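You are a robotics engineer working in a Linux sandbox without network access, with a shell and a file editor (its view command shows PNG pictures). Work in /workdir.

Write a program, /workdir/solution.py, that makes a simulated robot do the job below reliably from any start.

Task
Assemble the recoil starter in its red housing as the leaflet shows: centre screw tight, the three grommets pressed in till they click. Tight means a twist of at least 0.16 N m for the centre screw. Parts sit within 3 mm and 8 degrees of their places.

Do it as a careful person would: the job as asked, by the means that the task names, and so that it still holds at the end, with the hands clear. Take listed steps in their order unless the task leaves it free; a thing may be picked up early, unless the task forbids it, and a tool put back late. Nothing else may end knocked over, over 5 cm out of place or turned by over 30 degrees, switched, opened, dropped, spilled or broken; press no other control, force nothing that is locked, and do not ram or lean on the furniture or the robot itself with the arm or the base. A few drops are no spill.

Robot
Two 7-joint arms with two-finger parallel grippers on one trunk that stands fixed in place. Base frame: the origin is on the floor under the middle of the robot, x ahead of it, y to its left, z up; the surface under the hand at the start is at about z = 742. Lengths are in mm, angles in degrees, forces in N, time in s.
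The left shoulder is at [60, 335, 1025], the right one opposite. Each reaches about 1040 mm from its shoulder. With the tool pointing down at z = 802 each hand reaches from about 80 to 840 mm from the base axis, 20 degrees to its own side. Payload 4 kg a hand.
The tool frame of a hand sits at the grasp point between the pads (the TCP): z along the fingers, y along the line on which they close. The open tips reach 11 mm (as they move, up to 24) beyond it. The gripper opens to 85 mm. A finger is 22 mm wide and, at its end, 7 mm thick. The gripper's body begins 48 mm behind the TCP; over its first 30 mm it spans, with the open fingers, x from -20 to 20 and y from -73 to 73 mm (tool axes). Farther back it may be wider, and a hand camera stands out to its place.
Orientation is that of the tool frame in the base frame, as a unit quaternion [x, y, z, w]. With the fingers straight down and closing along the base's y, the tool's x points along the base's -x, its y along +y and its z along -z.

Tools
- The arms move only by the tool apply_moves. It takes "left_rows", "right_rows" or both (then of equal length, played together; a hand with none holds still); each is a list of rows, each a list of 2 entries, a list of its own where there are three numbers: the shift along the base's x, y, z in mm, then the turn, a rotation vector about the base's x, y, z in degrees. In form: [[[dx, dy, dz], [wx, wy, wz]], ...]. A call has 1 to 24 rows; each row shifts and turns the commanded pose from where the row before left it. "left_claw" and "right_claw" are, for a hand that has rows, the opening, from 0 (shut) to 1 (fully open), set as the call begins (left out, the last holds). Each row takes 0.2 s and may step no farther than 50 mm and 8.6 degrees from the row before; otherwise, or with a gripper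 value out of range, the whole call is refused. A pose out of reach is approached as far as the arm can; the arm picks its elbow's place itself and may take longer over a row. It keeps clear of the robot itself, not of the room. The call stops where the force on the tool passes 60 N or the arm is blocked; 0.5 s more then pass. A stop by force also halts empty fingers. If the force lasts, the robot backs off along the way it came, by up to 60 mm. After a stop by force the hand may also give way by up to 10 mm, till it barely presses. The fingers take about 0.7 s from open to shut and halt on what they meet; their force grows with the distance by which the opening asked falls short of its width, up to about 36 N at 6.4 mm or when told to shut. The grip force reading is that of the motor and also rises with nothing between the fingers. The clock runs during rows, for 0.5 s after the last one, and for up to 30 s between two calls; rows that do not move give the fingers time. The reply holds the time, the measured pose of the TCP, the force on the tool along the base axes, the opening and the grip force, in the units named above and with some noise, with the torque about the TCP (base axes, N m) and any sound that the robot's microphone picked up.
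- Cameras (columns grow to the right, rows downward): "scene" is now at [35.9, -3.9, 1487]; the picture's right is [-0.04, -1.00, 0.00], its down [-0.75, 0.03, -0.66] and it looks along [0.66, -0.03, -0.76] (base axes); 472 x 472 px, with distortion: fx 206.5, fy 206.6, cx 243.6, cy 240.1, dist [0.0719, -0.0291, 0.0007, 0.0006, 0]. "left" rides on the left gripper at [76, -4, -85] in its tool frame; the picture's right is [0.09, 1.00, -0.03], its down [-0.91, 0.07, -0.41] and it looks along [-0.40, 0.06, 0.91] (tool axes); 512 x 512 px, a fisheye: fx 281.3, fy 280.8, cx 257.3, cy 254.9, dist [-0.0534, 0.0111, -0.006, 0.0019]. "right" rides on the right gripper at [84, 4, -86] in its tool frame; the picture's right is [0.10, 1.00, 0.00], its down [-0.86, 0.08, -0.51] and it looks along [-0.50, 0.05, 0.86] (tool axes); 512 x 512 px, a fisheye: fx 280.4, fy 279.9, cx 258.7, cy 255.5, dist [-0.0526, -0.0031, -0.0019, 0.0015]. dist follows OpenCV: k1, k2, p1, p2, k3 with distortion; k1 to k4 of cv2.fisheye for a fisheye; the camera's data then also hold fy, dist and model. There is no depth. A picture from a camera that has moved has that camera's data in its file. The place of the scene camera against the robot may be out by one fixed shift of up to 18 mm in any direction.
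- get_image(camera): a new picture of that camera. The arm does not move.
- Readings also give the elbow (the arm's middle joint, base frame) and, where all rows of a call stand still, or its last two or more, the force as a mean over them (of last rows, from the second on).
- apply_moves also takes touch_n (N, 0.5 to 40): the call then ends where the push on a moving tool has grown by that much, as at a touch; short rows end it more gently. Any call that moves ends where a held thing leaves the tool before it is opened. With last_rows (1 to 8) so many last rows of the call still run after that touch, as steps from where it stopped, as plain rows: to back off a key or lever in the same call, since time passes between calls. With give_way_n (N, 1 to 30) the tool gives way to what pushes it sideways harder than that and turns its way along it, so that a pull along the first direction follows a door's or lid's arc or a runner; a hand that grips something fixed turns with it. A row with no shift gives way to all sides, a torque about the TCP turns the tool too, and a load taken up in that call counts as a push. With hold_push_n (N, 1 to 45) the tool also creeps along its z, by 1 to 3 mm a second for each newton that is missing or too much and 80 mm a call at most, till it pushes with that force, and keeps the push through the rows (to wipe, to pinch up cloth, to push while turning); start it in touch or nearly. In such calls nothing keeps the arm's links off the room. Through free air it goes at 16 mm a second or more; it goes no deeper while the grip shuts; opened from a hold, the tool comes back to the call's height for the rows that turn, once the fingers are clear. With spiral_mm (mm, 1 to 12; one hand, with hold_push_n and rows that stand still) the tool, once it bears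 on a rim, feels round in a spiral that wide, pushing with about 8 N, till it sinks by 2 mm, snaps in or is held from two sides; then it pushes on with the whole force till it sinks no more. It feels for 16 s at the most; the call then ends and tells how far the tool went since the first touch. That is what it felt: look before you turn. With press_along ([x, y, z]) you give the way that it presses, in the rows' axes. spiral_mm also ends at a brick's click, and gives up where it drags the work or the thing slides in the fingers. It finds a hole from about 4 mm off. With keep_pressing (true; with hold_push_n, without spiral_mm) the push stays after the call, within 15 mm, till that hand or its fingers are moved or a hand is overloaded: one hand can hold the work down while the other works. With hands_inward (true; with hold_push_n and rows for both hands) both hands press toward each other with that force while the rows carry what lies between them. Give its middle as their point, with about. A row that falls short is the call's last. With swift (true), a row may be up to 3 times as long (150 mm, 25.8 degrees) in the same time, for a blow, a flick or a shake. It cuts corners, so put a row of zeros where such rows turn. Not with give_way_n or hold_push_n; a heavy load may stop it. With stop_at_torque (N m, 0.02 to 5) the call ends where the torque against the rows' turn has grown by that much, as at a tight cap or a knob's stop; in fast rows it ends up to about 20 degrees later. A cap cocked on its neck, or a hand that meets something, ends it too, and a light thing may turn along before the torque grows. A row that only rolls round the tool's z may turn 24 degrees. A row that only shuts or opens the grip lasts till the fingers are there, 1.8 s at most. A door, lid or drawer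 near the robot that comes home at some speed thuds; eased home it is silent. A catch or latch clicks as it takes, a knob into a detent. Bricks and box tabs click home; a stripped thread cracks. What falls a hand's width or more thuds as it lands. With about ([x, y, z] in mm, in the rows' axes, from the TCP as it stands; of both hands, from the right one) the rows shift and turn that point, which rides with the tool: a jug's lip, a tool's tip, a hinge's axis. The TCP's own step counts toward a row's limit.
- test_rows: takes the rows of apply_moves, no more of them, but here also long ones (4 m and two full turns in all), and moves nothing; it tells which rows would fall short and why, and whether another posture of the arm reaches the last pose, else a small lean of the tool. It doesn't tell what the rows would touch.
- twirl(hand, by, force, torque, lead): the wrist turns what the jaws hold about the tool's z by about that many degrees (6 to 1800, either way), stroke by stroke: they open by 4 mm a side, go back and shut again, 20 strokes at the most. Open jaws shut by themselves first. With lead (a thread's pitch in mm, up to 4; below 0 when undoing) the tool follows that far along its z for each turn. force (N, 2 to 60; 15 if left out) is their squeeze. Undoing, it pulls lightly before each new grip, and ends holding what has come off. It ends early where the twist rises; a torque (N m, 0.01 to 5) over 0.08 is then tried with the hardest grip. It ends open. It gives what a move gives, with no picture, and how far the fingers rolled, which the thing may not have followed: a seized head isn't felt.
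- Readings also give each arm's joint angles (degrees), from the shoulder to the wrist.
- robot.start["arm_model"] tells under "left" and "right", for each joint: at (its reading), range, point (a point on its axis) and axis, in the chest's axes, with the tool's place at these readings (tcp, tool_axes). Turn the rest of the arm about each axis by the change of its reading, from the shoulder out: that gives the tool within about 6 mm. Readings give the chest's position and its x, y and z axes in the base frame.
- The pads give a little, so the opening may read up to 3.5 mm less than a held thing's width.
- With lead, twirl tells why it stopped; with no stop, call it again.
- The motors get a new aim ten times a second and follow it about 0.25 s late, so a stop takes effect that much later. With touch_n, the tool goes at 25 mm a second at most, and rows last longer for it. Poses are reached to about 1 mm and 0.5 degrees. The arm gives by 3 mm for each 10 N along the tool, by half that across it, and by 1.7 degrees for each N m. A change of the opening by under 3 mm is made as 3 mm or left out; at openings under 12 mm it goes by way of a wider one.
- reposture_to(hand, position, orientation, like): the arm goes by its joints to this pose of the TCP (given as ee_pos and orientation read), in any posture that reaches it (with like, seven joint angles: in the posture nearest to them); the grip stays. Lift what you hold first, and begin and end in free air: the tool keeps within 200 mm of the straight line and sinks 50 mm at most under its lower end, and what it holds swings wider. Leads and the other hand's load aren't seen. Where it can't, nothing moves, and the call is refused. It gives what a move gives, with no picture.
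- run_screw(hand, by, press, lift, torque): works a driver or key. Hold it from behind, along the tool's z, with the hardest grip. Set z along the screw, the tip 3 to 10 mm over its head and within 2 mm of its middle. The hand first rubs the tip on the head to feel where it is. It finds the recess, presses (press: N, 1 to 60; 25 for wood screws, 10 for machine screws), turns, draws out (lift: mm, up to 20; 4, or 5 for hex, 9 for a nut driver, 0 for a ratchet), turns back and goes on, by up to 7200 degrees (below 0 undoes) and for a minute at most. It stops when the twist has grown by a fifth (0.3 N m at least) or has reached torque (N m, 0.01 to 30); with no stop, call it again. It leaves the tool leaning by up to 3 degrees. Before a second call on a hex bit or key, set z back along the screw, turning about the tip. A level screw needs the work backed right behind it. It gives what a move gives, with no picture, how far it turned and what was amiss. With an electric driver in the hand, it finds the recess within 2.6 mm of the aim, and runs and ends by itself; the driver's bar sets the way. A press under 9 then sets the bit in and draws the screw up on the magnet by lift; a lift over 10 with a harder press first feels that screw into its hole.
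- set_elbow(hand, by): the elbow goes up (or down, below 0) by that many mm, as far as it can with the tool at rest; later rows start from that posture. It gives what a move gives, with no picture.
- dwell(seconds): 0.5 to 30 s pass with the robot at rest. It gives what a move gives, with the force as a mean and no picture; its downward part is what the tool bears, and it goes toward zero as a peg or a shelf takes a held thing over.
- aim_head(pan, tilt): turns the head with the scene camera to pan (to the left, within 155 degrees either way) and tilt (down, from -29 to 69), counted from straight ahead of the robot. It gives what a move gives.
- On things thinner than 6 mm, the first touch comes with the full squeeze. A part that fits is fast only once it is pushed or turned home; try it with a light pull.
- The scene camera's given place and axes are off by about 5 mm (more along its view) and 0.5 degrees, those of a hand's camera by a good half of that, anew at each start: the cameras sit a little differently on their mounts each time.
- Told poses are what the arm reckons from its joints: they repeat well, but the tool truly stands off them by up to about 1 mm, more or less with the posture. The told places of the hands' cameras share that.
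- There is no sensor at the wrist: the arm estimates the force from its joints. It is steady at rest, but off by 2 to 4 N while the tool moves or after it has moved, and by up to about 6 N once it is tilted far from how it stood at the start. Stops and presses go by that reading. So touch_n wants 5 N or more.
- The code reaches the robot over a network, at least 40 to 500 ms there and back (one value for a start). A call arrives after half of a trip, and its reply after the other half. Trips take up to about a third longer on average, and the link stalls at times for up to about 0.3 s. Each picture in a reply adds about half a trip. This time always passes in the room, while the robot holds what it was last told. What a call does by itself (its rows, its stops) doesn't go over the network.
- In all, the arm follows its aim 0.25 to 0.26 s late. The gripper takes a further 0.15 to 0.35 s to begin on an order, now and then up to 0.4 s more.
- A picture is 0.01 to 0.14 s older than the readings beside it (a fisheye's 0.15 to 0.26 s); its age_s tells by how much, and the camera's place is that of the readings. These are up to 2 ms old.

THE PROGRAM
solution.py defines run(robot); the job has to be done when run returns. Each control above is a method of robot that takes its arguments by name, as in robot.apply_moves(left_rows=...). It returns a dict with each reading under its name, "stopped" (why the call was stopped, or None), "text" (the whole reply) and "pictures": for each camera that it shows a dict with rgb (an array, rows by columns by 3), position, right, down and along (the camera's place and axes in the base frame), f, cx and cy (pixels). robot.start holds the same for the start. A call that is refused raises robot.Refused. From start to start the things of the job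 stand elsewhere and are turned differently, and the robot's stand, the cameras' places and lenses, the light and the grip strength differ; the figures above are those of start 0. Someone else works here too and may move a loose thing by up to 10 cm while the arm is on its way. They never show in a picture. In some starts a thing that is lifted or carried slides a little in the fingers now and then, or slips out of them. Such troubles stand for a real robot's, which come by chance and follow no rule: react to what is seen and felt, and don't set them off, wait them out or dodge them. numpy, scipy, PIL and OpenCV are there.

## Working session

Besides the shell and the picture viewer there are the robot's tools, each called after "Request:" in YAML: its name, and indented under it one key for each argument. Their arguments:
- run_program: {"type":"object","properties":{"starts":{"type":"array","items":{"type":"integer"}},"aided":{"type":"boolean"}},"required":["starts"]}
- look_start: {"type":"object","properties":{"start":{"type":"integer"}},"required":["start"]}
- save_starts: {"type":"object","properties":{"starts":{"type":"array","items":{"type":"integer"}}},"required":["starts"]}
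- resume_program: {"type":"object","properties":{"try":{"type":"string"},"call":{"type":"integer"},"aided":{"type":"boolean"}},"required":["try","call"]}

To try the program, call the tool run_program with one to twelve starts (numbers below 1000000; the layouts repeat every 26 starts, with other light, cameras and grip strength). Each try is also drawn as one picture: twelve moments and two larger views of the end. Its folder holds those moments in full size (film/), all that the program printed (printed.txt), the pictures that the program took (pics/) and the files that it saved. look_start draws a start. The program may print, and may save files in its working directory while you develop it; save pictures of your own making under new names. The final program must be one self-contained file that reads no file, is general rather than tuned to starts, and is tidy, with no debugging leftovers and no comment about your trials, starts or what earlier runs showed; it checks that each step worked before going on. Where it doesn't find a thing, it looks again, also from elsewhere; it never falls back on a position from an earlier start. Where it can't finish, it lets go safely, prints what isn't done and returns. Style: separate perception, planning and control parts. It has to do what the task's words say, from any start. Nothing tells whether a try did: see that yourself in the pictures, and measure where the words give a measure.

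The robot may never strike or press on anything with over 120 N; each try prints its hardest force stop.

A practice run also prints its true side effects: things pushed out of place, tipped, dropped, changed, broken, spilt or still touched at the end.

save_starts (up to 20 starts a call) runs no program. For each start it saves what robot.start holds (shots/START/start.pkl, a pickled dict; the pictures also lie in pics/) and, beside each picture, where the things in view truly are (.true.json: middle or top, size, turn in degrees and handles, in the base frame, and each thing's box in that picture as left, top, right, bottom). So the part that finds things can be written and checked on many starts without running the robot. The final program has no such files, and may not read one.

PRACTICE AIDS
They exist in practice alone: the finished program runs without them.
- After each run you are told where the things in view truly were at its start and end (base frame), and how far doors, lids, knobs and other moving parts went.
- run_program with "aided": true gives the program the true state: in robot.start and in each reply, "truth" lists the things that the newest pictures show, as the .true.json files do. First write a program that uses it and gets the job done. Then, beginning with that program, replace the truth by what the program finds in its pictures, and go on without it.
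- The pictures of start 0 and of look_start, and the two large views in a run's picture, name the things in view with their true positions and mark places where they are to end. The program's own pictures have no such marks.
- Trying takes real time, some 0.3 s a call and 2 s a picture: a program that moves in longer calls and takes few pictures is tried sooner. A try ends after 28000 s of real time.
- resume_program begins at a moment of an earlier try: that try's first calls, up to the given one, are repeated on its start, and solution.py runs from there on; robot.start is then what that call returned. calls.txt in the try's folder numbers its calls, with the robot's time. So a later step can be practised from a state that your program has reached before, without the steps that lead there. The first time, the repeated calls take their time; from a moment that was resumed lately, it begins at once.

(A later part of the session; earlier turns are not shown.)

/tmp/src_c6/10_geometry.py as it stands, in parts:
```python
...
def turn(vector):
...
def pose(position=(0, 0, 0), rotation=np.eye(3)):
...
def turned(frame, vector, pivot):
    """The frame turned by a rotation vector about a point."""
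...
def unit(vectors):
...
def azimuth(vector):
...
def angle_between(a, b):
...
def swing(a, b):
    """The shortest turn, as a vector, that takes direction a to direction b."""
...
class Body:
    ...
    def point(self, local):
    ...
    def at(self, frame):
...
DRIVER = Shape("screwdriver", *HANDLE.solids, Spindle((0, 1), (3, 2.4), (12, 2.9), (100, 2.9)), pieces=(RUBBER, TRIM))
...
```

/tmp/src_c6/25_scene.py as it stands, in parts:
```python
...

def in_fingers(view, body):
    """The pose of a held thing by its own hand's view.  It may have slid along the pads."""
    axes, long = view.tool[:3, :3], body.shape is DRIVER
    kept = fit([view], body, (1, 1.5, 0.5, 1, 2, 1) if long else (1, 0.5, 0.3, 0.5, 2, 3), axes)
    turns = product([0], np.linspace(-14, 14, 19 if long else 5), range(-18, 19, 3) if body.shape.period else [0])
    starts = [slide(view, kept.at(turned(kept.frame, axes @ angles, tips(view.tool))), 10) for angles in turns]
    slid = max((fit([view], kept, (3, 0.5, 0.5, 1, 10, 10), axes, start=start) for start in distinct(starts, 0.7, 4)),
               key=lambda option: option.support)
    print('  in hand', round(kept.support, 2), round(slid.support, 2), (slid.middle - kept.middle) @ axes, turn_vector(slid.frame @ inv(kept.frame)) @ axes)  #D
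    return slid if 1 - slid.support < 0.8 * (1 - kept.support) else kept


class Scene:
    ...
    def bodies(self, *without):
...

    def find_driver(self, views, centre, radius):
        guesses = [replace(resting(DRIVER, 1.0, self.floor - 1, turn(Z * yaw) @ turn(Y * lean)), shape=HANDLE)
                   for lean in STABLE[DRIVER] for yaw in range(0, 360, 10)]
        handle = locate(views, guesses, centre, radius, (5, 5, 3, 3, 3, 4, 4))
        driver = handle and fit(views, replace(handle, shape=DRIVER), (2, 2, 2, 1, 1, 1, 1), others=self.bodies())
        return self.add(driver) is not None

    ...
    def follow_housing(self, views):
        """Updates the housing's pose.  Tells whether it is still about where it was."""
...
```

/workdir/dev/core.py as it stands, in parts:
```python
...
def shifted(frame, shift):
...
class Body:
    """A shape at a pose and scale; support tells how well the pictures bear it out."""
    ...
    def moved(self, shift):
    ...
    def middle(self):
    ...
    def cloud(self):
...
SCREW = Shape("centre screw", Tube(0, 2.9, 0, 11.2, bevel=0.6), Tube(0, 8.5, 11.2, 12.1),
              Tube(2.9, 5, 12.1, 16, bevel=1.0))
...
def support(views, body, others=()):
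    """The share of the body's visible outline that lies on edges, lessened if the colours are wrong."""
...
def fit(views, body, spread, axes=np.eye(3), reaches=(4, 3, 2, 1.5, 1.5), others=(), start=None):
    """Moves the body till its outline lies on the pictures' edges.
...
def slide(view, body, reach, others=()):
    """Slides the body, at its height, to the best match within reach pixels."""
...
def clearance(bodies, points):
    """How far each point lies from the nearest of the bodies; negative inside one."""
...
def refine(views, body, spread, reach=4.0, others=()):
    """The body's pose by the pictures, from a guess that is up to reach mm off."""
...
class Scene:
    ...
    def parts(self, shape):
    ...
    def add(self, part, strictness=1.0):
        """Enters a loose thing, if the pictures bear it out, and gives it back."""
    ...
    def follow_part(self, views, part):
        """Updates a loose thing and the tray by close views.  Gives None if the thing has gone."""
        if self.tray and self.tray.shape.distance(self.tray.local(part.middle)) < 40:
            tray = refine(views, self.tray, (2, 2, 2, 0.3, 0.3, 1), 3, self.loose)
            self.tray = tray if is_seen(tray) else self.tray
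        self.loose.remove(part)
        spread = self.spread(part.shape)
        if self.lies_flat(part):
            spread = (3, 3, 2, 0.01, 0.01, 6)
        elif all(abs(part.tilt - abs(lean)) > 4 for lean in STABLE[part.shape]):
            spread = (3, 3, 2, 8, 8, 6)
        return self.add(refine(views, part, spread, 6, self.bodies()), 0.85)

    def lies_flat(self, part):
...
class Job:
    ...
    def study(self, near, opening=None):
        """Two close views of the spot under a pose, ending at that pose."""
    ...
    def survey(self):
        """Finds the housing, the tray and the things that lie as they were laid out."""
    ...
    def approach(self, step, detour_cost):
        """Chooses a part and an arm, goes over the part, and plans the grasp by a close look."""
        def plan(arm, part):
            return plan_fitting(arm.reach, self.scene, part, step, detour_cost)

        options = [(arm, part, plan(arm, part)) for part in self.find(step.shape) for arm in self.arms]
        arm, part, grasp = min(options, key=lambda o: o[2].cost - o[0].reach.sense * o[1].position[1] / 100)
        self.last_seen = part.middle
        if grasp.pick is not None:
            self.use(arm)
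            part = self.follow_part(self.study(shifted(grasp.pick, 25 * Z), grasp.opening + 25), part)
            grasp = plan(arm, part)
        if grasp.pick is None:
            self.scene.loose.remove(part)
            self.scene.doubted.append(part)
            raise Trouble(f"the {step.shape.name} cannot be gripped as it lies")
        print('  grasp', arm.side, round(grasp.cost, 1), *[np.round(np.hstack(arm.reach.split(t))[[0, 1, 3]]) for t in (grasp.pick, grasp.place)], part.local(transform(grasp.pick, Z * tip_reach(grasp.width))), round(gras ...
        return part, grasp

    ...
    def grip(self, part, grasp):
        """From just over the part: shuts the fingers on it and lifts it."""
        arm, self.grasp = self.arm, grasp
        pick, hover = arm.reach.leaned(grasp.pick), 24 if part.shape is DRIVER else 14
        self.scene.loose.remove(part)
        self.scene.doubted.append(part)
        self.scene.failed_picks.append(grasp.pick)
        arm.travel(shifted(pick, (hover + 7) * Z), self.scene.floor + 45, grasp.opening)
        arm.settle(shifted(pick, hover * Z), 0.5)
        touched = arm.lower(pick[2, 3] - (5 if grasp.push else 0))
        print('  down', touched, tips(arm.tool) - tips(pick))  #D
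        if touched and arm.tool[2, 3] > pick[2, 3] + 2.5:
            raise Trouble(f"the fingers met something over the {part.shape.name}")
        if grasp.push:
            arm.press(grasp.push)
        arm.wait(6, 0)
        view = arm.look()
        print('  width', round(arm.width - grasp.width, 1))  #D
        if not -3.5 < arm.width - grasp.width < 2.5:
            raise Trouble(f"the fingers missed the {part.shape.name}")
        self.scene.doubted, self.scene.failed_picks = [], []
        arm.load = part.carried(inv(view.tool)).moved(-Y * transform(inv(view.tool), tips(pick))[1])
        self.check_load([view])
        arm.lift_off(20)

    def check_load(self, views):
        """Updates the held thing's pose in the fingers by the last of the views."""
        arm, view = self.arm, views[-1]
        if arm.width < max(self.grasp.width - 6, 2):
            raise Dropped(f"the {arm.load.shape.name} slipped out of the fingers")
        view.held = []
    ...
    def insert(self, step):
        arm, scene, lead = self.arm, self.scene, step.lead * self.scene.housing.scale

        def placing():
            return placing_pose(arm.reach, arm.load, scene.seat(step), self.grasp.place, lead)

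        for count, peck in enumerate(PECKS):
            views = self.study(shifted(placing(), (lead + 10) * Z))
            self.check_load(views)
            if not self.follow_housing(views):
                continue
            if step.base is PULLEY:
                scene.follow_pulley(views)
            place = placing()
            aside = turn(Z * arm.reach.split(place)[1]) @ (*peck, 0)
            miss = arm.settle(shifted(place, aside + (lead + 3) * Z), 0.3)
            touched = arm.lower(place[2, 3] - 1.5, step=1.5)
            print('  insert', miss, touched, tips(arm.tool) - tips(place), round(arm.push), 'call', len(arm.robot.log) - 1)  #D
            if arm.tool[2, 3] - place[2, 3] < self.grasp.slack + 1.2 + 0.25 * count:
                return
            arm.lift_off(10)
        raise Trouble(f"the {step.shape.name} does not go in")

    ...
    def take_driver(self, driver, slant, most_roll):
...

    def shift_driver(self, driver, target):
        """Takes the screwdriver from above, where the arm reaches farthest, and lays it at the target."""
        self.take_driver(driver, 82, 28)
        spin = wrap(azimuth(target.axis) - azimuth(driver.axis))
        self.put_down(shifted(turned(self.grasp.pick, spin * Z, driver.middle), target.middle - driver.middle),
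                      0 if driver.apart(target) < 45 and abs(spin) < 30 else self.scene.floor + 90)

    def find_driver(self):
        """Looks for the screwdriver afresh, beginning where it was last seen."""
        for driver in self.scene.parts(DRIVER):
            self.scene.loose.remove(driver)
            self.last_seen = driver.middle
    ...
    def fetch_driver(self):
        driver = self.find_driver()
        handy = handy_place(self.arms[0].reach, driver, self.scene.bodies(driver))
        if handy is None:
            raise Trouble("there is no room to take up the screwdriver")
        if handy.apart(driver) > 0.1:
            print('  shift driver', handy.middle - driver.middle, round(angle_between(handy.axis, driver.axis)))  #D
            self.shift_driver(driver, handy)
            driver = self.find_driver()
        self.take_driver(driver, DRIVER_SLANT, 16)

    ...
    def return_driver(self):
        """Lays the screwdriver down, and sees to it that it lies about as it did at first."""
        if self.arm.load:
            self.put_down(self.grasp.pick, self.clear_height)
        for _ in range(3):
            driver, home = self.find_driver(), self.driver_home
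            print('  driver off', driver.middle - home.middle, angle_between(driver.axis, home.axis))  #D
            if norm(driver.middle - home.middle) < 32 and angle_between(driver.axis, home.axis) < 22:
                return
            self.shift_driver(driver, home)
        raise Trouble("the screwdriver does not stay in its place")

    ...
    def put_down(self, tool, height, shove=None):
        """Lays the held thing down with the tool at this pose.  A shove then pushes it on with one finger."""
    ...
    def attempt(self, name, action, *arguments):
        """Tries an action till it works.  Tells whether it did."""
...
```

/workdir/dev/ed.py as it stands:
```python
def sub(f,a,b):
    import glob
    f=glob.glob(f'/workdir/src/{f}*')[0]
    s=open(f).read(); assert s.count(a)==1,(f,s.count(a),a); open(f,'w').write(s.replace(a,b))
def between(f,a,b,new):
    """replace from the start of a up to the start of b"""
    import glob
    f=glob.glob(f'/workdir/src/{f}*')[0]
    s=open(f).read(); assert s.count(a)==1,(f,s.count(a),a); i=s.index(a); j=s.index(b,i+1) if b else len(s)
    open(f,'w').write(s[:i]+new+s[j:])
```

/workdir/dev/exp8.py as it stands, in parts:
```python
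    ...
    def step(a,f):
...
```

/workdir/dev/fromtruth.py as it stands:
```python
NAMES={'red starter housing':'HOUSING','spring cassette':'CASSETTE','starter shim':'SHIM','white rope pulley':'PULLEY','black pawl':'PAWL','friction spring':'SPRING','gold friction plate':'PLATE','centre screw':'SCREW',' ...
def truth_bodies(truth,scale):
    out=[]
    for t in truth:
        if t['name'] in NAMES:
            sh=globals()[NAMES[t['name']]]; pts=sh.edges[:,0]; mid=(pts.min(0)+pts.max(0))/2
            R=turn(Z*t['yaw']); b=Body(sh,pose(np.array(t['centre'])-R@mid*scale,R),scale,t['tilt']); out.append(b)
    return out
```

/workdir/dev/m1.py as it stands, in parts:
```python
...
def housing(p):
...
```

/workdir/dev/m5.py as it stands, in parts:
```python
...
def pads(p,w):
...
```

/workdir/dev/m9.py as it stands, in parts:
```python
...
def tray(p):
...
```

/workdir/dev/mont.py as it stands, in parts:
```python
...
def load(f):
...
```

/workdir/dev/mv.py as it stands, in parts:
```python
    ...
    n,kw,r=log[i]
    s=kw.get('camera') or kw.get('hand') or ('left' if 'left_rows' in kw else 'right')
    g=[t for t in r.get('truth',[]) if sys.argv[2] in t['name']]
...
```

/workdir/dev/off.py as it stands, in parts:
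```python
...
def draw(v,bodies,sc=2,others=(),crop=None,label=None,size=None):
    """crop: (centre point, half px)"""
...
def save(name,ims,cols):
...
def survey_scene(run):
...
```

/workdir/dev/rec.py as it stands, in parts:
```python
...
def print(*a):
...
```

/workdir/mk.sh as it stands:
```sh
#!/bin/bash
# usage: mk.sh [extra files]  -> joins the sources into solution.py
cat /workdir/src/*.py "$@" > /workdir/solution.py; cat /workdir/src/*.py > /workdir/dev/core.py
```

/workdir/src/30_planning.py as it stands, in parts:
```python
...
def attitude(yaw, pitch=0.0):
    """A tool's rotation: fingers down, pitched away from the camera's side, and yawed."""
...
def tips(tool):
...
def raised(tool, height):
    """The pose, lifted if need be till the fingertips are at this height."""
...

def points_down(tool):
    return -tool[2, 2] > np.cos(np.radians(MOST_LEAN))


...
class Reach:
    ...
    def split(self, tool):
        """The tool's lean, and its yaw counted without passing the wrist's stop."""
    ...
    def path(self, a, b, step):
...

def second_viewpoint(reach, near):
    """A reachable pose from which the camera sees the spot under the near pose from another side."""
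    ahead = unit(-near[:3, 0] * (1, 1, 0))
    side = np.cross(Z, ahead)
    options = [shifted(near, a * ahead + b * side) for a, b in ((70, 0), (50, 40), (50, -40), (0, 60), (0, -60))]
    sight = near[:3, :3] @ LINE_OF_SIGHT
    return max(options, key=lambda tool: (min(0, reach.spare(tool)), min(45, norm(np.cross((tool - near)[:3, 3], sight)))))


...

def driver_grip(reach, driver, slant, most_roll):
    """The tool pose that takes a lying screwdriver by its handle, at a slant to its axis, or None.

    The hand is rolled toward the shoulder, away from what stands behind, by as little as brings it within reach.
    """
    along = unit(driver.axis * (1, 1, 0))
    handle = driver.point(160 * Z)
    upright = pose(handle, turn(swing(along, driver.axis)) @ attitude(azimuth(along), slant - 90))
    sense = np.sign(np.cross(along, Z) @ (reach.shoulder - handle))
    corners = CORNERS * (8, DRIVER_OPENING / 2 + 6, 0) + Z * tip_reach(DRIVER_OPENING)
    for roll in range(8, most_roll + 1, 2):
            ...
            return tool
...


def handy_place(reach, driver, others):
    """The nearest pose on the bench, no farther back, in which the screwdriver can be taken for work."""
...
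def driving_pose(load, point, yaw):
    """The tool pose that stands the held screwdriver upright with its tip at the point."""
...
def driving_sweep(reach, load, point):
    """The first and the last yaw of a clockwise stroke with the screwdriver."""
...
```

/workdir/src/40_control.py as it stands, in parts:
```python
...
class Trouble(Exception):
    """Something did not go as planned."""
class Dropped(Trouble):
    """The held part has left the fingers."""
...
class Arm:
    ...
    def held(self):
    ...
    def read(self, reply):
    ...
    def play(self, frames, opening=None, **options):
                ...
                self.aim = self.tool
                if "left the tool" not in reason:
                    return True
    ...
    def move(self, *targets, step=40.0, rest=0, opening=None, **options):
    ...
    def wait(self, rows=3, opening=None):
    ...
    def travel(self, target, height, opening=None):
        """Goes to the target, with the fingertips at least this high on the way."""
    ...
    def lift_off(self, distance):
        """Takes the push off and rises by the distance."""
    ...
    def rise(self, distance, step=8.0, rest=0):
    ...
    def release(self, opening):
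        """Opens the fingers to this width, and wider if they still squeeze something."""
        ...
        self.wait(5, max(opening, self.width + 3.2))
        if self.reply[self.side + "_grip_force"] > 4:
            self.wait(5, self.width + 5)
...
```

```bash
cd /workdir && cat > /tmp/e.py <<'E'
from ed import *
between('25','def in_fingers(view, body):','    slid = max(','''def in_fingers(view, body):
    """The pose of a held thing by its own hand's view.  A part may have slid along the pads."""
    axes = view.tool[:3, :3]
    if body.shape is DRIVER:
        return fit([view], body, (1, 1.5, 0.5, 1, 2, 1), axes)
    kept = fit([view], body, (1, 0.5, 0.3, 0.5, 2, 3), axes)
    turns = product([0], range(-14, 15, 7), range(-18, 19, 3) if body.shape.period else [0])
    starts = [slide(view, kept.at(turned(kept.frame, axes @ angles, tips(view.tool))), 10) for angles in turns]
''')
between('30','def driver_grip(','    sense = np.sign(np.cross(along','''def driver_grip(reach, driver, slant, most_roll):
    """The tool pose that takes a lying screwdriver by its handle, at a slant to its axis, or None.

    The camera is on the tip's side, unless the slant is negative.  The hand is rolled toward the
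    shoulder, away from what stands behind, by as little as brings it within reach.
    """
    along = unit(driver.axis * (1, 1, 0))
    handle = driver.point(160 * Z)
    upright = pose(handle, turn(swing(along, driver.axis)) @ attitude(azimuth(slant * along), abs(slant) - 90))
''')
between('50','    def shift_driver(','    def find_driver(','''    def shift_driver(self, driver, target):
        """Takes the screwdriver from above, where the arm reaches farthest, and lays it at the target."""
        reach = self.arms[0].reach
        for slant in (82, -82):
            place = driver_grip(reach, target, slant, 32)
            if place is not None and driver_grip(reach, driver, slant, 28) is not None:
                self.take_driver(driver, slant, 28)
                return self.put_down(place, 0 if lies_near(driver, target, 50, 35) else self.scene.floor + 110)
        raise Trouble("the screwdriver is out of reach")

''')
sub('50','''        driver = self.find_driver()
        handy = handy_place(self.arms[0].reach, driver, self.scene.bodies(driver))
''','''        driver, home = self.find_driver(), self.driver_home
        astray = home and not lies_near(driver, home, 60, 35)
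        handy = handy_place(self.arms[0].reach, home if astray else driver, self.scene.bodies(driver))
''')
sub('50','''        self.check_load(views)
        if not self.follow_housing(views):
            return 0
''','''        self.check_load(views)
        if arm.load.support < 0.44 - 0.04 * self.failures:
            raise Trouble("the screwdriver has slid in the fingers")
        if not self.follow_housing(views):
            return 0
''')
sub('50','''            if norm(driver.middle - home.middle) < 32 and angle_between(driver.axis, home.axis) < 22:
''','''            if lies_near(driver, home, 32, 22):
''')
sub('30','''def handy_place(''','''def lies_near(driver, other, distance, angle):
    return norm(driver.middle - other.middle) < distance and angle_between(driver.axis, other.axis) < angle


def handy_place(''')
E
./py /tmp/e.py && sed -n '/^def in_fingers/,/^class Scene/p' src/25_scene.py | head -16; sed -n '/def apart/,+4p' src/10_geometry.py; grep -h "shift driver\|driver off" runs/02[6-9]*/printed.txt runs/02[6-9]*/dbg.txt runs/030*/dbg.txt runs/036_start3[45]/dbg.txt runs/036_start6/dbg.txt 2>/dev/null | sort -u | head -20; cat > /tmp/a.py <<'E'
import json,glob
for s in range(13):
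    for f in glob.glob(f'/workdir/shots/{s}/pics/*scene*.true.json'):
        d=json.load(open(f)); d=d if isinstance(d,list) else d.get('things',d)
        print(s,[(t['centre'],t['yaw'],t['handles'][0]) for t in d if 'driver' in t['name']],[t['centre'][:2] for t in d if 'red starter' in t['name']])
E
./py /tmp/a.py
```

```text
def in_fingers(view, body):
    """The pose of a held thing by its own hand's view.  A part may have slid along the pads."""
    axes = view.tool[:3, :3]
    if body.shape is DRIVER:
        return fit([view], body, (1, 1.5, 0.5, 1, 2, 1), axes)
    kept = fit([view], body, (1, 0.5, 0.3, 0.5, 2, 3), axes)
    turns = product([0], range(-14, 15, 7), range(-18, 19, 3) if body.shape.period else [0])
    starts = [slide(view, kept.at(turned(kept.frame, axes @ angles, tips(view.tool))), 10) for angles in turns]
    slid = max((fit([view], kept, (3, 0.5, 0.5, 1, 10, 10), axes, start=start) for start in distinct(starts, 0.7, 4)),
               key=lambda option: option.support)
    print('  in hand', round(kept.support, 2), round(slid.support, 2), (slid.middle - kept.middle) @ axes, turn_vector(slid.frame @ inv(kept.frame)) @ axes)  #D
    return slid if 1 - slid.support < 0.8 * (1 - kept.support) else kept


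class Scene:
    def apart(self, other):
        """About how far this body's points lie from those of the other."""
        spin = wrap(azimuth((inv(other.frame) @ self.frame)[:3, 0]), self.shape.period) if self.shape.period else 0
        angle = np.hypot(spin, angle_between(self.axis, other.axis))
        return np.hypot(norm(self.middle - other.middle), np.radians(angle) * self.shape.radius / 2)
  driver off [ 0.4  0.4 -1.4] 0.7169289770093797
  driver off [ 0.7 -0.9  1.4] 0.08971243245876549
  driver off [ 1.7 -0.3 -0.8] 1.3477666681162872
  driver off [ 2.1  0.3 -1.6] 0.9496265190683308
  driver off [-0.4 -0.2  0.3] 0.11490248054428817
  driver off [-0.7  0.9 -0.3] 1.2911007696390964
  driver off [-0.7 -2.9  2.2] 4.057501316897708
  driver off [-1.2 -0.3 -0.2] 0.3312247398506558
  driver off [49.7 -9.1  2.2] 24.29317126508633
  shift driver [-24.   0.   0.] 10
  shift driver [-8.  0.  0.] 15
  shift driver [0. 0. 0.] 5
0 [] [[659.0, 16.0]]
1 [] [[540.0, 53.0]]
2 [] [[578.0, -19.0]]
3 [] [[676.0, 37.0]]
4 [([746.0, 125.0, 758.0], -101.0, [757.0, 182.0, 758.0])] [[586.0, 28.0]]
5 [] [[581.0, 69.0]]
6 [([692.0, 106.0, 749.0], -62.0, [667.0, 153.0, 748.0])] [[601.0, 63.0]]
7 [([754.0, 26.0, 746.0], -96.0, [760.0, 80.0, 746.0])] [[628.0, 76.0]]
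8 [] [[562.0, 25.0]]
9 [([768.0, 162.0, 762.0], -88.0, [766.0, 215.0, 762.0])] [[613.0, 41.0]]
10 [([730.0, 78.0, 751.0], -89.0, [729.0, 132.0, 751.0])] [[590.0, 68.0]]
11 [] [[607.0, 2.0]]
12 [([725.0, 81.0, 752.0], -97.0, [732.0, 134.0, 752.0])] [[536.0, -6.0]]
```

```bash
cd /workdir && cat > /tmp/e.py <<'E'
from ed import *
sub('25','''        return self.add(refine(views, part, spread, 6, self.bodies()), 0.85)
''','''        slanted = angle_between(-Z, views[-1].tool[:3, 2]) > 30 and part.shape is not DRIVER
        return self.add(refine(views, part, spread, 6, self.bodies()), 0.55 if slanted else 0.85)
''')
E
cat > /tmp/a.py <<'E'
from off import *
import core
sc,V,log,marks=survey_scene('036_start37')
ks=[k for k in V if 378<k<434]; print(ks,[round(angle_between(-Z,V[k].tool[:3,2])) for k in ks])
p=Body(SCREW,pose((500.6,143.6,758.6),turn(180*X)),sc.housing.scale)
ims=[]
for a in [k for k in ks if angle_between(-Z,V[k].tool[:3,2])>30][:4]:
    ims.append(draw(V[a],[],sc=.7,label=str(a)))
for a in [k for k in ks if angle_between(-Z,V[k].tool[:3,2])>30][:4]:
    ims.append(draw(V[a],[p],crop=(p.middle,35),size=358,label=str(round(support([V[a]],p),2))))
save('/tmp/a.png',ims,4)
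E
./py /tmp/a.py
```

```text
[380, 382, 384, 389, 391, 393, 395, 397, 399, 401, 403, 410, 418, 420, 422, 424, 426, 428, 430, 432] [0, 45, 45, 0, 0, 0, 0, 0, 0, 45, 45, 43, 0, 0, 0, 0, 0, 0, 45, 45]
```

View /tmp/a.png

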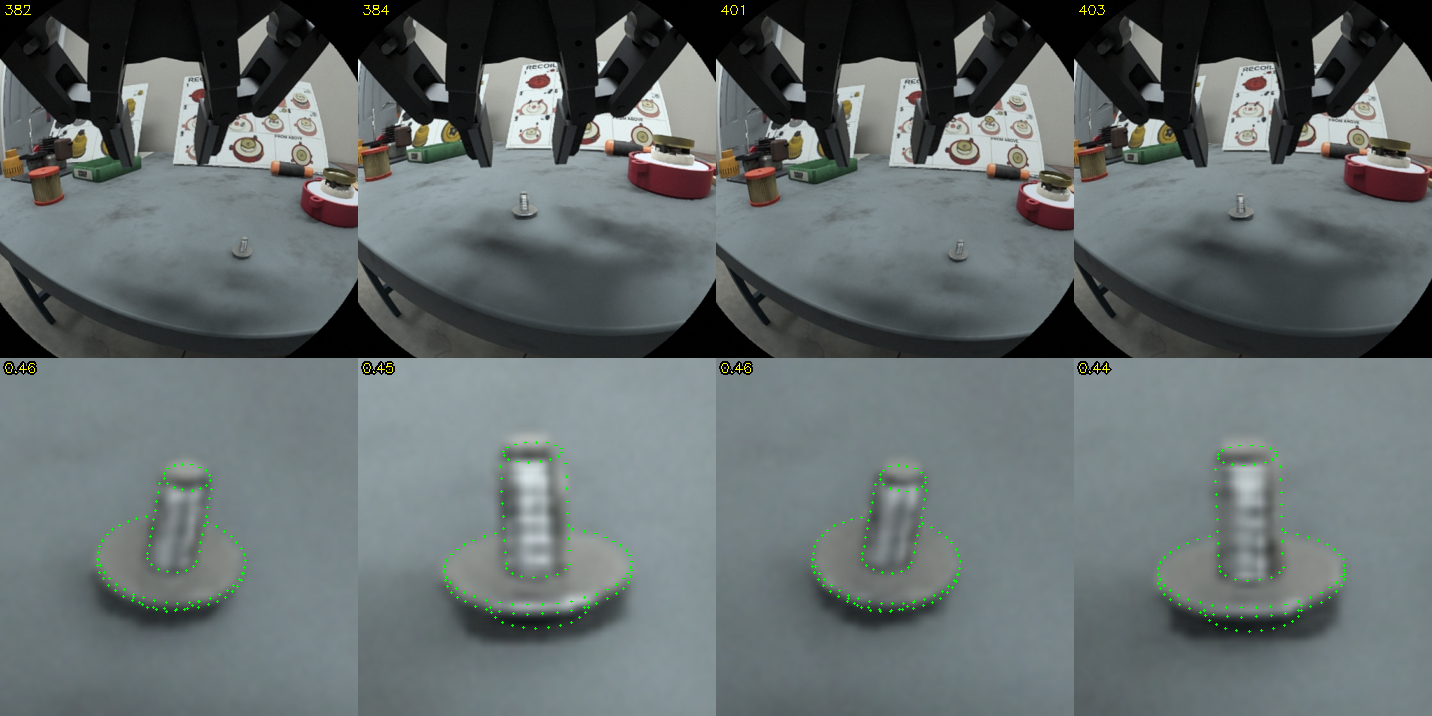

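```bash
cd /workdir && cat > /tmp/e.py <<'E'
from ed import *
sub('30','''def points_down(tool):''','''def righted(tool, most_lean):
    """The pose, turned about the fingertips till it leans by no more than this."""
    lean = swing(-Z, tool[:3, 2])
    return turned(tool, lean * (most_lean / max(norm(lean), most_lean) - 1), tips(tool))


def points_down(tool):''')
sub('50','''self.study(shifted(grasp.pick, 25 * Z), grasp.opening + 25), part)''','''self.study(shifted(righted(grasp.pick, 20), 25 * Z), grasp.opening + 25), part)''')
sub('25','''        return self.add(refine(views, part, spread, 6, self.bodies()), 0.85)
''','''        options = [refine(views, part, spread, reach, self.bodies()) for reach in (6, 1.5)]
        return self.add(max(options, key=lambda option: option.support), 0.85)
''')
E
./py /tmp/e.py && cat > dev/rec2.py <<'E'

class Rec(Job):
    """driver drop-and-recover harness"""
    def tr(s):
        t=next((x[0] for x in ([t for t in r.get('truth',[]) if 'driver' in t['name']] for n,_,r in s.robot.log[::-1][:8]) if x),None)
        return t and (*np.round(t['centre']).astype(int).tolist(),t['yaw'],t['tilt'])
    def find_driver(s):
        d=super().find_driver(); print('  #',len(s.robot.log),'driver',d.middle.round(),round(azimuth(-d.axis)),round(d.tilt),round(float(d.support),2),'true',s.tr()); return d
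    def drop(s,k):
        arm,sc,rng=s.arm,s.scene,s.rng
        head=sc.housing.point(75*Z); first,_=driving_sweep(arm.reach,arm.load,head)
        way=arm.reach.path(raised(arm.aim,s.clear_height),driving_pose(arm.load,head,first-70),10)
        arm.travel(way[int(len(way)*(0.05,0.5,0.95)[k%3])],s.clear_height)
        s.last_seen=arm.held.middle; arm.load=None; arm.wait(8,60); arm.rise(40)
    def go(s,robot):
        s.robot=robot; s.rng=np.random.default_rng(1); s.survey()
        for k in range(3):
            ok=s.attempt('fetch',s.fetch_driver); print('  # ->',ok)
            if not ok: return
            s.drop(k)
        print('  # back',s.attempt('back',s.return_driver))
def run(robot): Rec(robot).go(robot)
E
./mk.sh dev/util.py dev/dbg.py; cat dev/dbg.py
```

```text
# ---- development wrapper ----
import pickle as _pk, json as _js
class _Rec:
    def __init__(s,robot): s._r=robot; s.start=robot.start; s.Refused=robot.Refused; s.log=[('start',{},robot.start)]
    def __getattr__(s,n):
        f=getattr(s._r,n)
        def g(**kw):
            r=f(**kw); s.log.append((n,kw,r)); return r
        return g
_run=run
def run(robot):
    rec=_Rec(robot); np.set_printoptions(precision=1,suppress=True,linewidth=200,legacy='1.25')
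    try: _run(rec)
    except Exception as e:
        import traceback; open('dbg.txt','a').write(traceback.format_exc()); print('CRASH '+repr(e))
    finally:
        for n,kw,r in rec.log:
            for p in r.get('pictures',{}).values():
                if 'rgb' in p: p['png']=cv2.imencode('.png',p.pop('rgb'))[1]
        _pk.dump(rec.log,open('log.pkl','wb'))
```

Request:
run_program:
  starts: [37,36]
  aided: true

```text
start 37: the program ran to its end; ended at 1443 s after 712 calls; force stops 0; side effects: none; picture: runs/037_start37/film.png
truly, at the start (base frame, mm): red starter housing middle [607.0, 2.0, 766.0], turned -87.0 degrees; spring cassette middle [539.0, 158.0, 748.0], turned -65.0 degrees; starter shim middle [619.0, -122.0, 760.0], turned -88.0 degrees; white rope pulley middle [709.0, 184.0, 756.0], turned -126.0 degrees; black pawl middle [674.0, -90.0, 757.0], turned 16.0 degrees; black pawl middle [649.0, -94.0, 757.0], turned -3.0 degrees; friction spring middle [668.0, -151.0, 757.0], turned -104.0 degrees; gold friction plate middle [582.0, 299.0, 747.0], turned -75.0 degrees; centre screw middle [683.0, -157.0, 761.0], turned -92.0 degrees; rubber grommet middle [526.0, -103.0, 761.0], turned -87.0 degrees; rubber grommet middle [565.0, -132.0, 762.0], turned -74.0 degrees; rubber grommet middle [534.0, -189.0, 762.0], turned -93.0 degrees; orange ring nut middle [579.0, -362.0, 753.0], turned -48.0 degrees; iron impeller middle [487.0, -464.0, 756.0], turned -39.0 degrees; new filter middle [551.0, 433.0, 768.0], turned -89.0 degrees; red neck ring middle [624.0, -477.0, 746.0]
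truly, at the end (base frame, mm): red starter housing middle [613.0, 10.0, 766.0], turned -113.0 degrees; white rope pulley middle [606.0, 13.0, 773.0], turned -110.0 degrees; black pawl middle [605.0, -8.0, 783.0], turned -110.0 degrees; gold friction plate middle [605.0, 13.0, 792.0], turned -151.0 degrees; centre screw middle [606.0, 13.0, 785.0], turned -87.0 degrees; rubber grommet middle [598.0, 75.0, 771.0], turned -88.0 degrees; rubber grommet middle [555.0, -24.0, 771.0], turned -68.0 degrees; rubber grommet middle [663.0, -12.0, 771.0], turned -127.0 degrees; new filter middle [551.0, 433.0, 768.0], turned -89.0 degrees; iron impeller middle [487.0, -464.0, 756.0], turned -39.0 degrees; orange ring nut middle [579.0, -362.0, 753.0], turned -48.0 degrees; cream diffuser middle [502.0, -589.0, 767.0], turned -69.0 degrees; red neck ring middle [624.0, -477.0, 746.0]; scrap tray middle [729.0, 430.0, 758.0], turned -103.0 degrees; blue pump casing middle [700.0, -572.0, 776.0], turned -91.0 degrees; grey hose tail middle [778.0, -419.0, 765.0], turned -124.0 degrees
The starter is assembled.

start 36: the program ran to its end; ended at 1370 s after 763 calls; force stops 0; side effects: none; picture: runs/037_start36/film.png
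truly, at the start (base frame, mm): red starter housing middle [590.0, 68.0, 759.0], turned -99.0 degrees; spring cassette middle [515.0, 190.0, 742.0], turned -51.0 degrees; starter shim middle [589.0, -69.0, 751.0], turned -93.0 degrees; white rope pulley middle [655.0, 229.0, 749.0], turned -95.0 degrees; black pawl middle [661.0, -66.0, 750.0], turned -8.0 degrees; black pawl middle [627.0, -59.0, 750.0], turned -8.0 degrees; friction spring middle [593.0, -116.0, 750.0], turned -89.0 degrees; gold friction plate middle [590.0, 342.0, 741.0], turned -81.0 degrees; centre screw middle [673.0, -114.0, 754.0], turned -81.0 degrees; rubber grommet middle [549.0, -52.0, 754.0], turned -90.0 degrees; rubber grommet middle [515.0, -106.0, 754.0], turned -85.0 degrees; rubber grommet middle [536.0, -141.0, 755.0], turned -88.0 degrees; orange ring nut middle [577.0, -298.0, 747.0], turned -33.0 degrees; new filter middle [455.0, 500.0, 763.0], turned -111.0 degrees; cross screwdriver middle [730.0, 78.0, 751.0], turned -89.0 degrees; scrap tray middle [711.0, 477.0, 752.0], turned -103.0 degrees
truly, at the end (base frame, mm): red starter housing middle [596.0, 82.0, 758.0], turned -131.0 degrees; white rope pulley middle [590.0, 86.0, 765.0], turned -132.0 degrees; black pawl middle [582.0, 68.0, 774.0], turned -134.0 degrees; black pawl middle [598.0, 104.0, 774.0], turned 50.0 degrees; gold friction plate middle [590.0, 86.0, 783.0], turned -69.0 degrees; centre screw middle [591.0, 86.0, 777.0], turned -81.0 degrees; rubber grommet middle [535.0, 67.0, 763.0], turned -121.0 degrees; rubber grommet middle [636.0, 48.0, 763.0], turned -91.0 degrees; rubber grommet middle [602.0, 145.0, 763.0], turned -70.0 degrees; new filter middle [455.0, 500.0, 763.0], turned -111.0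 degrees; iron impeller middle [500.0, -472.0, 750.0], turned -59.0 degrees; orange ring nut middle [577.0, -298.0, 747.0], turned -33.0 degrees; cream diffuser middle [527.0, -573.0, 762.0], turned -81.0 degrees; red neck ring middle [671.0, -409.0, 739.0]; blue pump casing middle [679.0, -531.0, 771.0], turned -68.0 degrees; scrap tray middle [711.0, 477.0, 752.0], turned -103.0 degrees
The starter is assembled.
```

```bash
cd /workdir && for r in 037_start37 037_start36; do echo $r; grep "^Trying" runs/$r/dbg.txt; sed -n '/== fit the centre/,/== run the screw/p' runs/$r/dbg.txt | grep "grasp\|insert\|see \|sits" | cut -c1-110; sed -n '/== tighten/,/== put/p' runs/$r/dbg.txt | grep -c "tip True"; done
```

```text
037_start37
  see  screw [ 685.6 -160.7  754.1] 3 0 0.45
  grasp right 1.5 [ -0.   0. -40.] [-0.  0. -7.] [ 0.  -0.   6.1] 9 False
  insert [-0.   0.1  0.2] True [ 0.3 -0.1  1. ] 9 call 259
  sits [ 0.4  0.6 -1.2] 0.6 0 0.62
1
037_start36
  see  screw [ 672.3 -112.9  746.5] 1 0 0.71
  grasp right 7.3 [ -0.   0. -80.] [ 0. -0.  1.] [-0.7  4.1  6.1] 5 False
  insert [-0.1  0.1  0.1] True [ 0.1  0.6 -0.2] 6 call 308
  sits [ 0.1  0.6 -0.9] 1.6 0 0.67
1
```

```bash
cd /workdir && ./py dev/mv.py 037_start37 'centre screw' 0 256 | cut -c1-120; sed -n '/== fit the centre/,/== run the screw/p' runs/037_start37/dbg.txt | cut -c1-110 | head -9; grep "see  screw" runs/037_start37/dbg.txt; cat > /tmp/a.py <<'E'
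from off import *
import core
sc,V,log,marks=survey_scene('037_start37')
k0=[k for n,k in marks if 'centre' in n][0]
ks=[k for k in V if k>k0][:3]
p=sc.parts(SCREW)[0]; q=Body(SCREW,pose((685.6,-160.7,754.1)),p.scale)
ims=[draw(V[a],[],crop=(p.middle,45),size=400,label=str(a)) for a in ks]+[draw(V[a],[p,q],crop=(p.middle,45),size=400,others=sc.bodies(p),label=str([round(float(support([V[a]],b,sc.bodies(p))),2) for b in (p,q)])) for a in ks]
save('/tmp/a.png',ims,3)
E
./py /tmp/a.py
```

```text
0 r [ 481. -253.  986.] 0 0 85.2 [0. 0. 0.] (683, -157, 761, -92.0, 0) 
188 r [ 668. -151.  775.] -21 1 21.6 [0. 1. 0.] (684, -158, 761, -94.0, 18) 
247 r [ 685. -160.  760.] -40 0 16.8 [-1.  1.  2.] (684, -158, 761, -93.0, 18) 
249 r [ 686. -160.  781.] -40 0 16.8 [-1.  1.  1.] (684, -158, 782, -93.0, 18) 
250 r [656.  35. 824.] -7 18 16.8 [-1. -1.  1.] (654, 36, 825, -59.0, 0) 
252 r [602.   1. 807.] -7 18 16.8 [-1. -1.  2.] (599, 2, 807, -59.0, 0) 
254 r [602.   1. 806.] -8 18 16.8 [-1.  0.  2.] (599, 2, 806, -59.0, 1) 
255 r [602.   1. 799.] -8 18 16.8 [-1.  0.  2.] (600, 2, 800, -59.0, 1) 
== fit the centre screw 236
  see  screw [ 685.6 -160.7  754.1] 3 0 0.45
  grasp right 1.5 [ -0.   0. -40.] [-0.  0. -7.] [ 0.  -0.   6.1] 9 False
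  down False [-0.5  0.5 -0.1]
  width -0.4
  in hand 0.22 0.5 [ 2.5 -0.2  0.2] [ 0.1 17.7 -3.8]
  load [ 4.6 -0.1 -0.2] [ 0.2 18.2 -3.8] 0.5 16.8
  in hand 0.43 0.44 [-0.  -0.   0.2] [ 0.   0.7 -0.5]
  load [ 0.3 -0.   0. ] [ 0.   0.6 -0.4] 0.43 16.8
  see  screw [ 683.7 -157.5  752.6] 2 0 0.63
  see  screw [ 685.6 -160.7  754.1] 3 0 0.45
```

View /tmp/a.png

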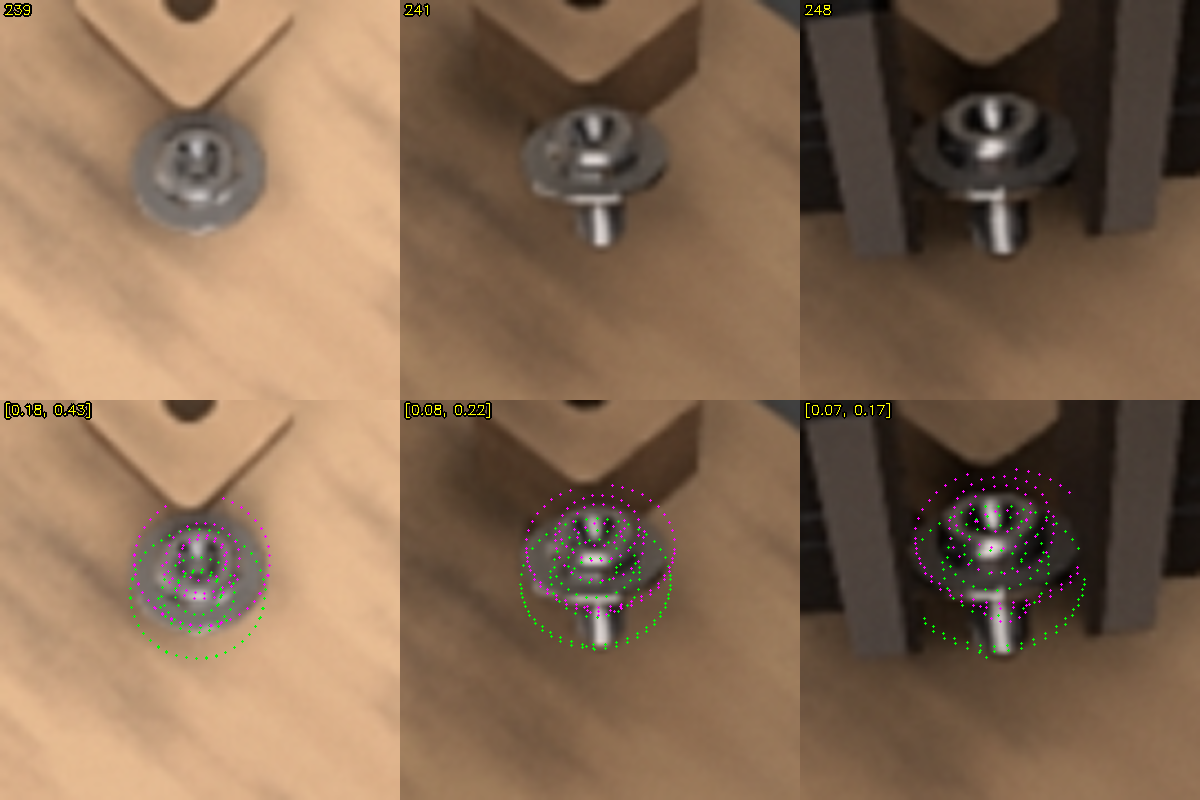

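```bash
cd /workdir && cat > /tmp/e.py <<'E'
from ed import *
sub('30','''def second_viewpoint(''','''def way_out(part, others):
    """The level shift that takes a part out from under the things that overhang it."""
    shift = np.zeros(3)
    for other in others:
        overhead = other.cloud[other.cloud[:, 2] > part.middle[2]]
        shadow = overhead * (1, 1, 0) + part.middle[2] * Z
        while norm(shift) < 7 and clearance([part.moved(shift)], shadow).min(initial=np.inf) < 1.2:
            shift += unit((part.middle - other.middle) * (1, 1, 0))
    return shift


def second_viewpoint(''')
sub('50','''        self.check_load([view])
        arm.lift_off(20)
''','''        self.check_load([view])
        aside = way_out(part, self.scene.loose)
        if aside.any():
            print('  aside', aside)  #D
            arm.lift_off(1.2)
            arm.move(shifted(arm.aim, aside), step=2, rest=1)
        arm.lift_off(20)
''')
E
./py /tmp/e.py && cat > dev/inj.py <<'E'

class Inj(Job):
    """whole job, with things let go of on purpose"""
    def tr(s,name):
        t=next((x[0] for x in ([t for t in r.get('truth',[]) if name in t['name']] for n,_,r in s.robot.log[::-1][:8]) if x),None)
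        return t and (*np.round(t['centre']).astype(int).tolist(),t['yaw'],t['tilt'])
    def find_driver(s):
        d=super().find_driver(); print('  #',len(s.robot.log),'driver',d.middle.round(),round(azimuth(-d.axis)),round(d.tilt),round(float(d.support),2),'true',s.tr('driver')); return d
    def approach(s,step,dc):
        part,g=super().approach(step,dc)
        if step.shape in s.dropped:
            kind='DRAG' if not g.width else 'TOPPLE' if g.shove is not None else 'ASIDE' if g.detour else 'DIRECT'
            print('  #',len(s.robot.log),kind,part.middle.round(),'tilt',round(part.tilt),'true',s.tr(step.shape.name),'cost',round(g.cost),'lean',*[round(angle_between(-Z,t[:3,2])) for t in (g.pick,g.place)])
        return part,g
    def insert(s,step):
        if step.shape not in s.todo: return super().insert(step)
        s.todo.remove(step.shape); s.dropped.append(step.shape); arm,sc,rng=s.arm,s.scene,s.rng
        if step.shape is SCREW and arm.held.tilt<20:
            spot=max((sc.tray.point((rng.uniform(-35,25),rng.uniform(-30,70),10)) for _ in range(5)),key=lambda p:clearance([b for b in sc.bodies() if b is not sc.tray],p+12*Z)+3*clearance([sc.tray],p+12*Z))
            t=turned(arm.aim,17*arm.aim[:3,1]); t=shifted(t,spot+1.5*Z-(t@arm.load.frame)[:3,3])
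            arm.travel(t,s.clear_height); s.last_seen=arm.held.middle; arm.release(45); arm.rise(40)
        else:
            a,b=raised(arm.aim,s.clear_height),raised(s.grasp.place,s.clear_height); way=arm.reach.path(a,b,5)
            arm.travel(way[int(rng.uniform(0,1)*len(way))],s.clear_height)
            s.last_seen=arm.held.middle; arm.release(arm.width+12)
        raise Dropped('let go on purpose')
    def set_tip(s,peck):
        if DRIVER not in s.todo: return super().set_tip(peck)
        s.todo.remove(DRIVER); arm,sc=s.arm,s.scene
        head=sc.housing.point(75*Z); first,_=driving_sweep(arm.reach,arm.load,head)
        way=arm.reach.path(raised(arm.aim,s.clear_height),driving_pose(arm.load,head,first-70),10); f=s.rng.uniform(0,1)
        arm.travel(way[int(len(way)*f)],s.clear_height); print('  # drop at',round(f,2))
        s.last_seen=arm.held.middle; arm.load=None; arm.wait(8,60); arm.rise(40)
        raise Dropped('let go on purpose')
def run(robot):
    j=Inj(robot); j.robot=robot; j.todo=list(TODO); j.dropped=[]; j.rng=np.random.default_rng(int(robot.start['left_ee_pos'][0]*10)+SEED); j.run()
E
echo 'SEED=0; TODO=[SCREW,DRIVER,DRIVER]' > dev/plan2.py; ./mk.sh dev/util.py dev/inj.py dev/plan2.py dev/dbg.py; cat > /tmp/a.py <<'E'
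from off import *
sc,V,log,marks=survey_scene('037_start37')
for p in sc.loose: print(p.shape.name,way_out(p,[o for o in sc.loose if o is not p]))
E
./py /tmp/a.py; cat dev/h.sh
# where in a carry did real slips happen?
cat > /tmp/b.py <<'E'
from off import *
import glob,os
for f in sorted(glob.glob('/workdir/runs/02[3-9]_*/log.pkl')+glob.glob('/workdir/runs/03*/log.pkl')):
    log=pickle.load(open(f,'rb')); out=[]
    for i,(n,kw,r) in enumerate(log):
        if r.get('stopped') and 'left the tool' in r['stopped']:
            s='left' if 'left_rows' in kw else 'right'
            prev=next(q for _,_,q in log[i-1::-1] if s+'_width' in q)
            if s+'_claw' not in kw and prev[s+'_grip_force']>10: out.append((i,round(prev[s+'_width']),round(prev[s+'_ee_pos'][2]),round(r[s+'_ee_pos'][2]),round(norm(np.subtract(r[s+'_ee_pos'],prev[s+'_ee_pos'])[:2]))))
    if out: print(f.split('/')[-2],out)
E
timeout 500 ./py /tmp/b.py
```

```text
rope pulley [0. 0. 0.]
spring cassette [0. 0. 0.]
friction plate [0. 0. 0.]
grommet [0. 0. 0.]
grommet [0. 0. 0.]
grommet [0. 0. 0.]
pawl [0. 0. 0.]
pawl [0. 0. 0.]
shim [0. 0. 0.]
friction spring [-3.71  1.49  0.  ]
centre screw [0. 0. 0.]
#!/bin/bash
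for r in "$@"; do echo "#### $r"; grep "^  #" /workdir/runs/$r/dbg.txt | cut -c5- | sed 's/  */ /g; s/\[ /[/; s/ tilt / t/; s/ true /\//; s/ err / /; s/ s 0/ /; s/ cost / c/; s/ w / w/; s/ lean / l/; s/DIRECT/Dir/; s/TOPPLE/Top/; s/centre //; s/fingers //;s/-> .* True/OK/' | tr '\n' ';' | sed 's/OK;/OK\n/g; s/False;/False\n/g'; done
023_start5 [(156, 24, 798, 849, 7)]
024_start0 [(37, 59, 787, 848, 90)]
025_start2 [(248, 54, 771, 790, 0)]
026_start0 [(603, 35, 790, 851, 1), (625, 32, 776, 797, 0)]
026_start2 [(509, 34, 791, 851, 1)]
026_start3 [(87, 27, 806, 854, 13)]
027_start3 [(10, 0, 774, 777, 2), (35, 0, 775, 779, 0), (96, 27, 775, 777, 2), (137, 0, 775, 775, 2), (138, 0, 775, 775, 2)]
028_start11 [(289, 7, 801, 848, 31)]
028_start8 [(73, 56, 756, 777, 1), (219, 28, 786, 834, 213)]
028_start9 [(449, 51, 792, 855, 79), (817, 12, 847, 847, 47)]
029_start10 [(25, 0, 764, 772, 0)]
030_start12 [(146, 5, 772, 781, 0)]
030_start29 [(34, 54, 795, 854, 9), (494, 22, 833, 788, 1)]
030_start8 [(957, 11, 783, 770, 94)]
036_start36 [(272, 52, 780, 842, 122), (1158, 4, 787, 835, 6), (1246, 4, 787, 838, 33), (1539, 10, 809, 810, 1), (1635, 33, 783, 994, 33)]
036_start5 [(94, 56, 796, 847, 53), (685, 29, 960, 946, 8)]
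036_start6 [(515, 0, 805, 805, 1)]
037_start36 [(324, 10, 811, 813, 1)]
```

```bash
cd /workdir && python3 - <<'E'
s=open('dev/inj.py').read()
s=s.replace("""        arm.travel(way[int(len(way)*f)],s.clear_height); print""","""        arm.rise(70,rest=1) if DRIVER in s.todo else arm.travel(way[int(len(way)*f)],s.clear_height); print""")
open('dev/inj.py','w').write(s)
E
./mk.sh dev/util.py dev/inj.py dev/plan2.py dev/dbg.py
```

```text
(no output)
```

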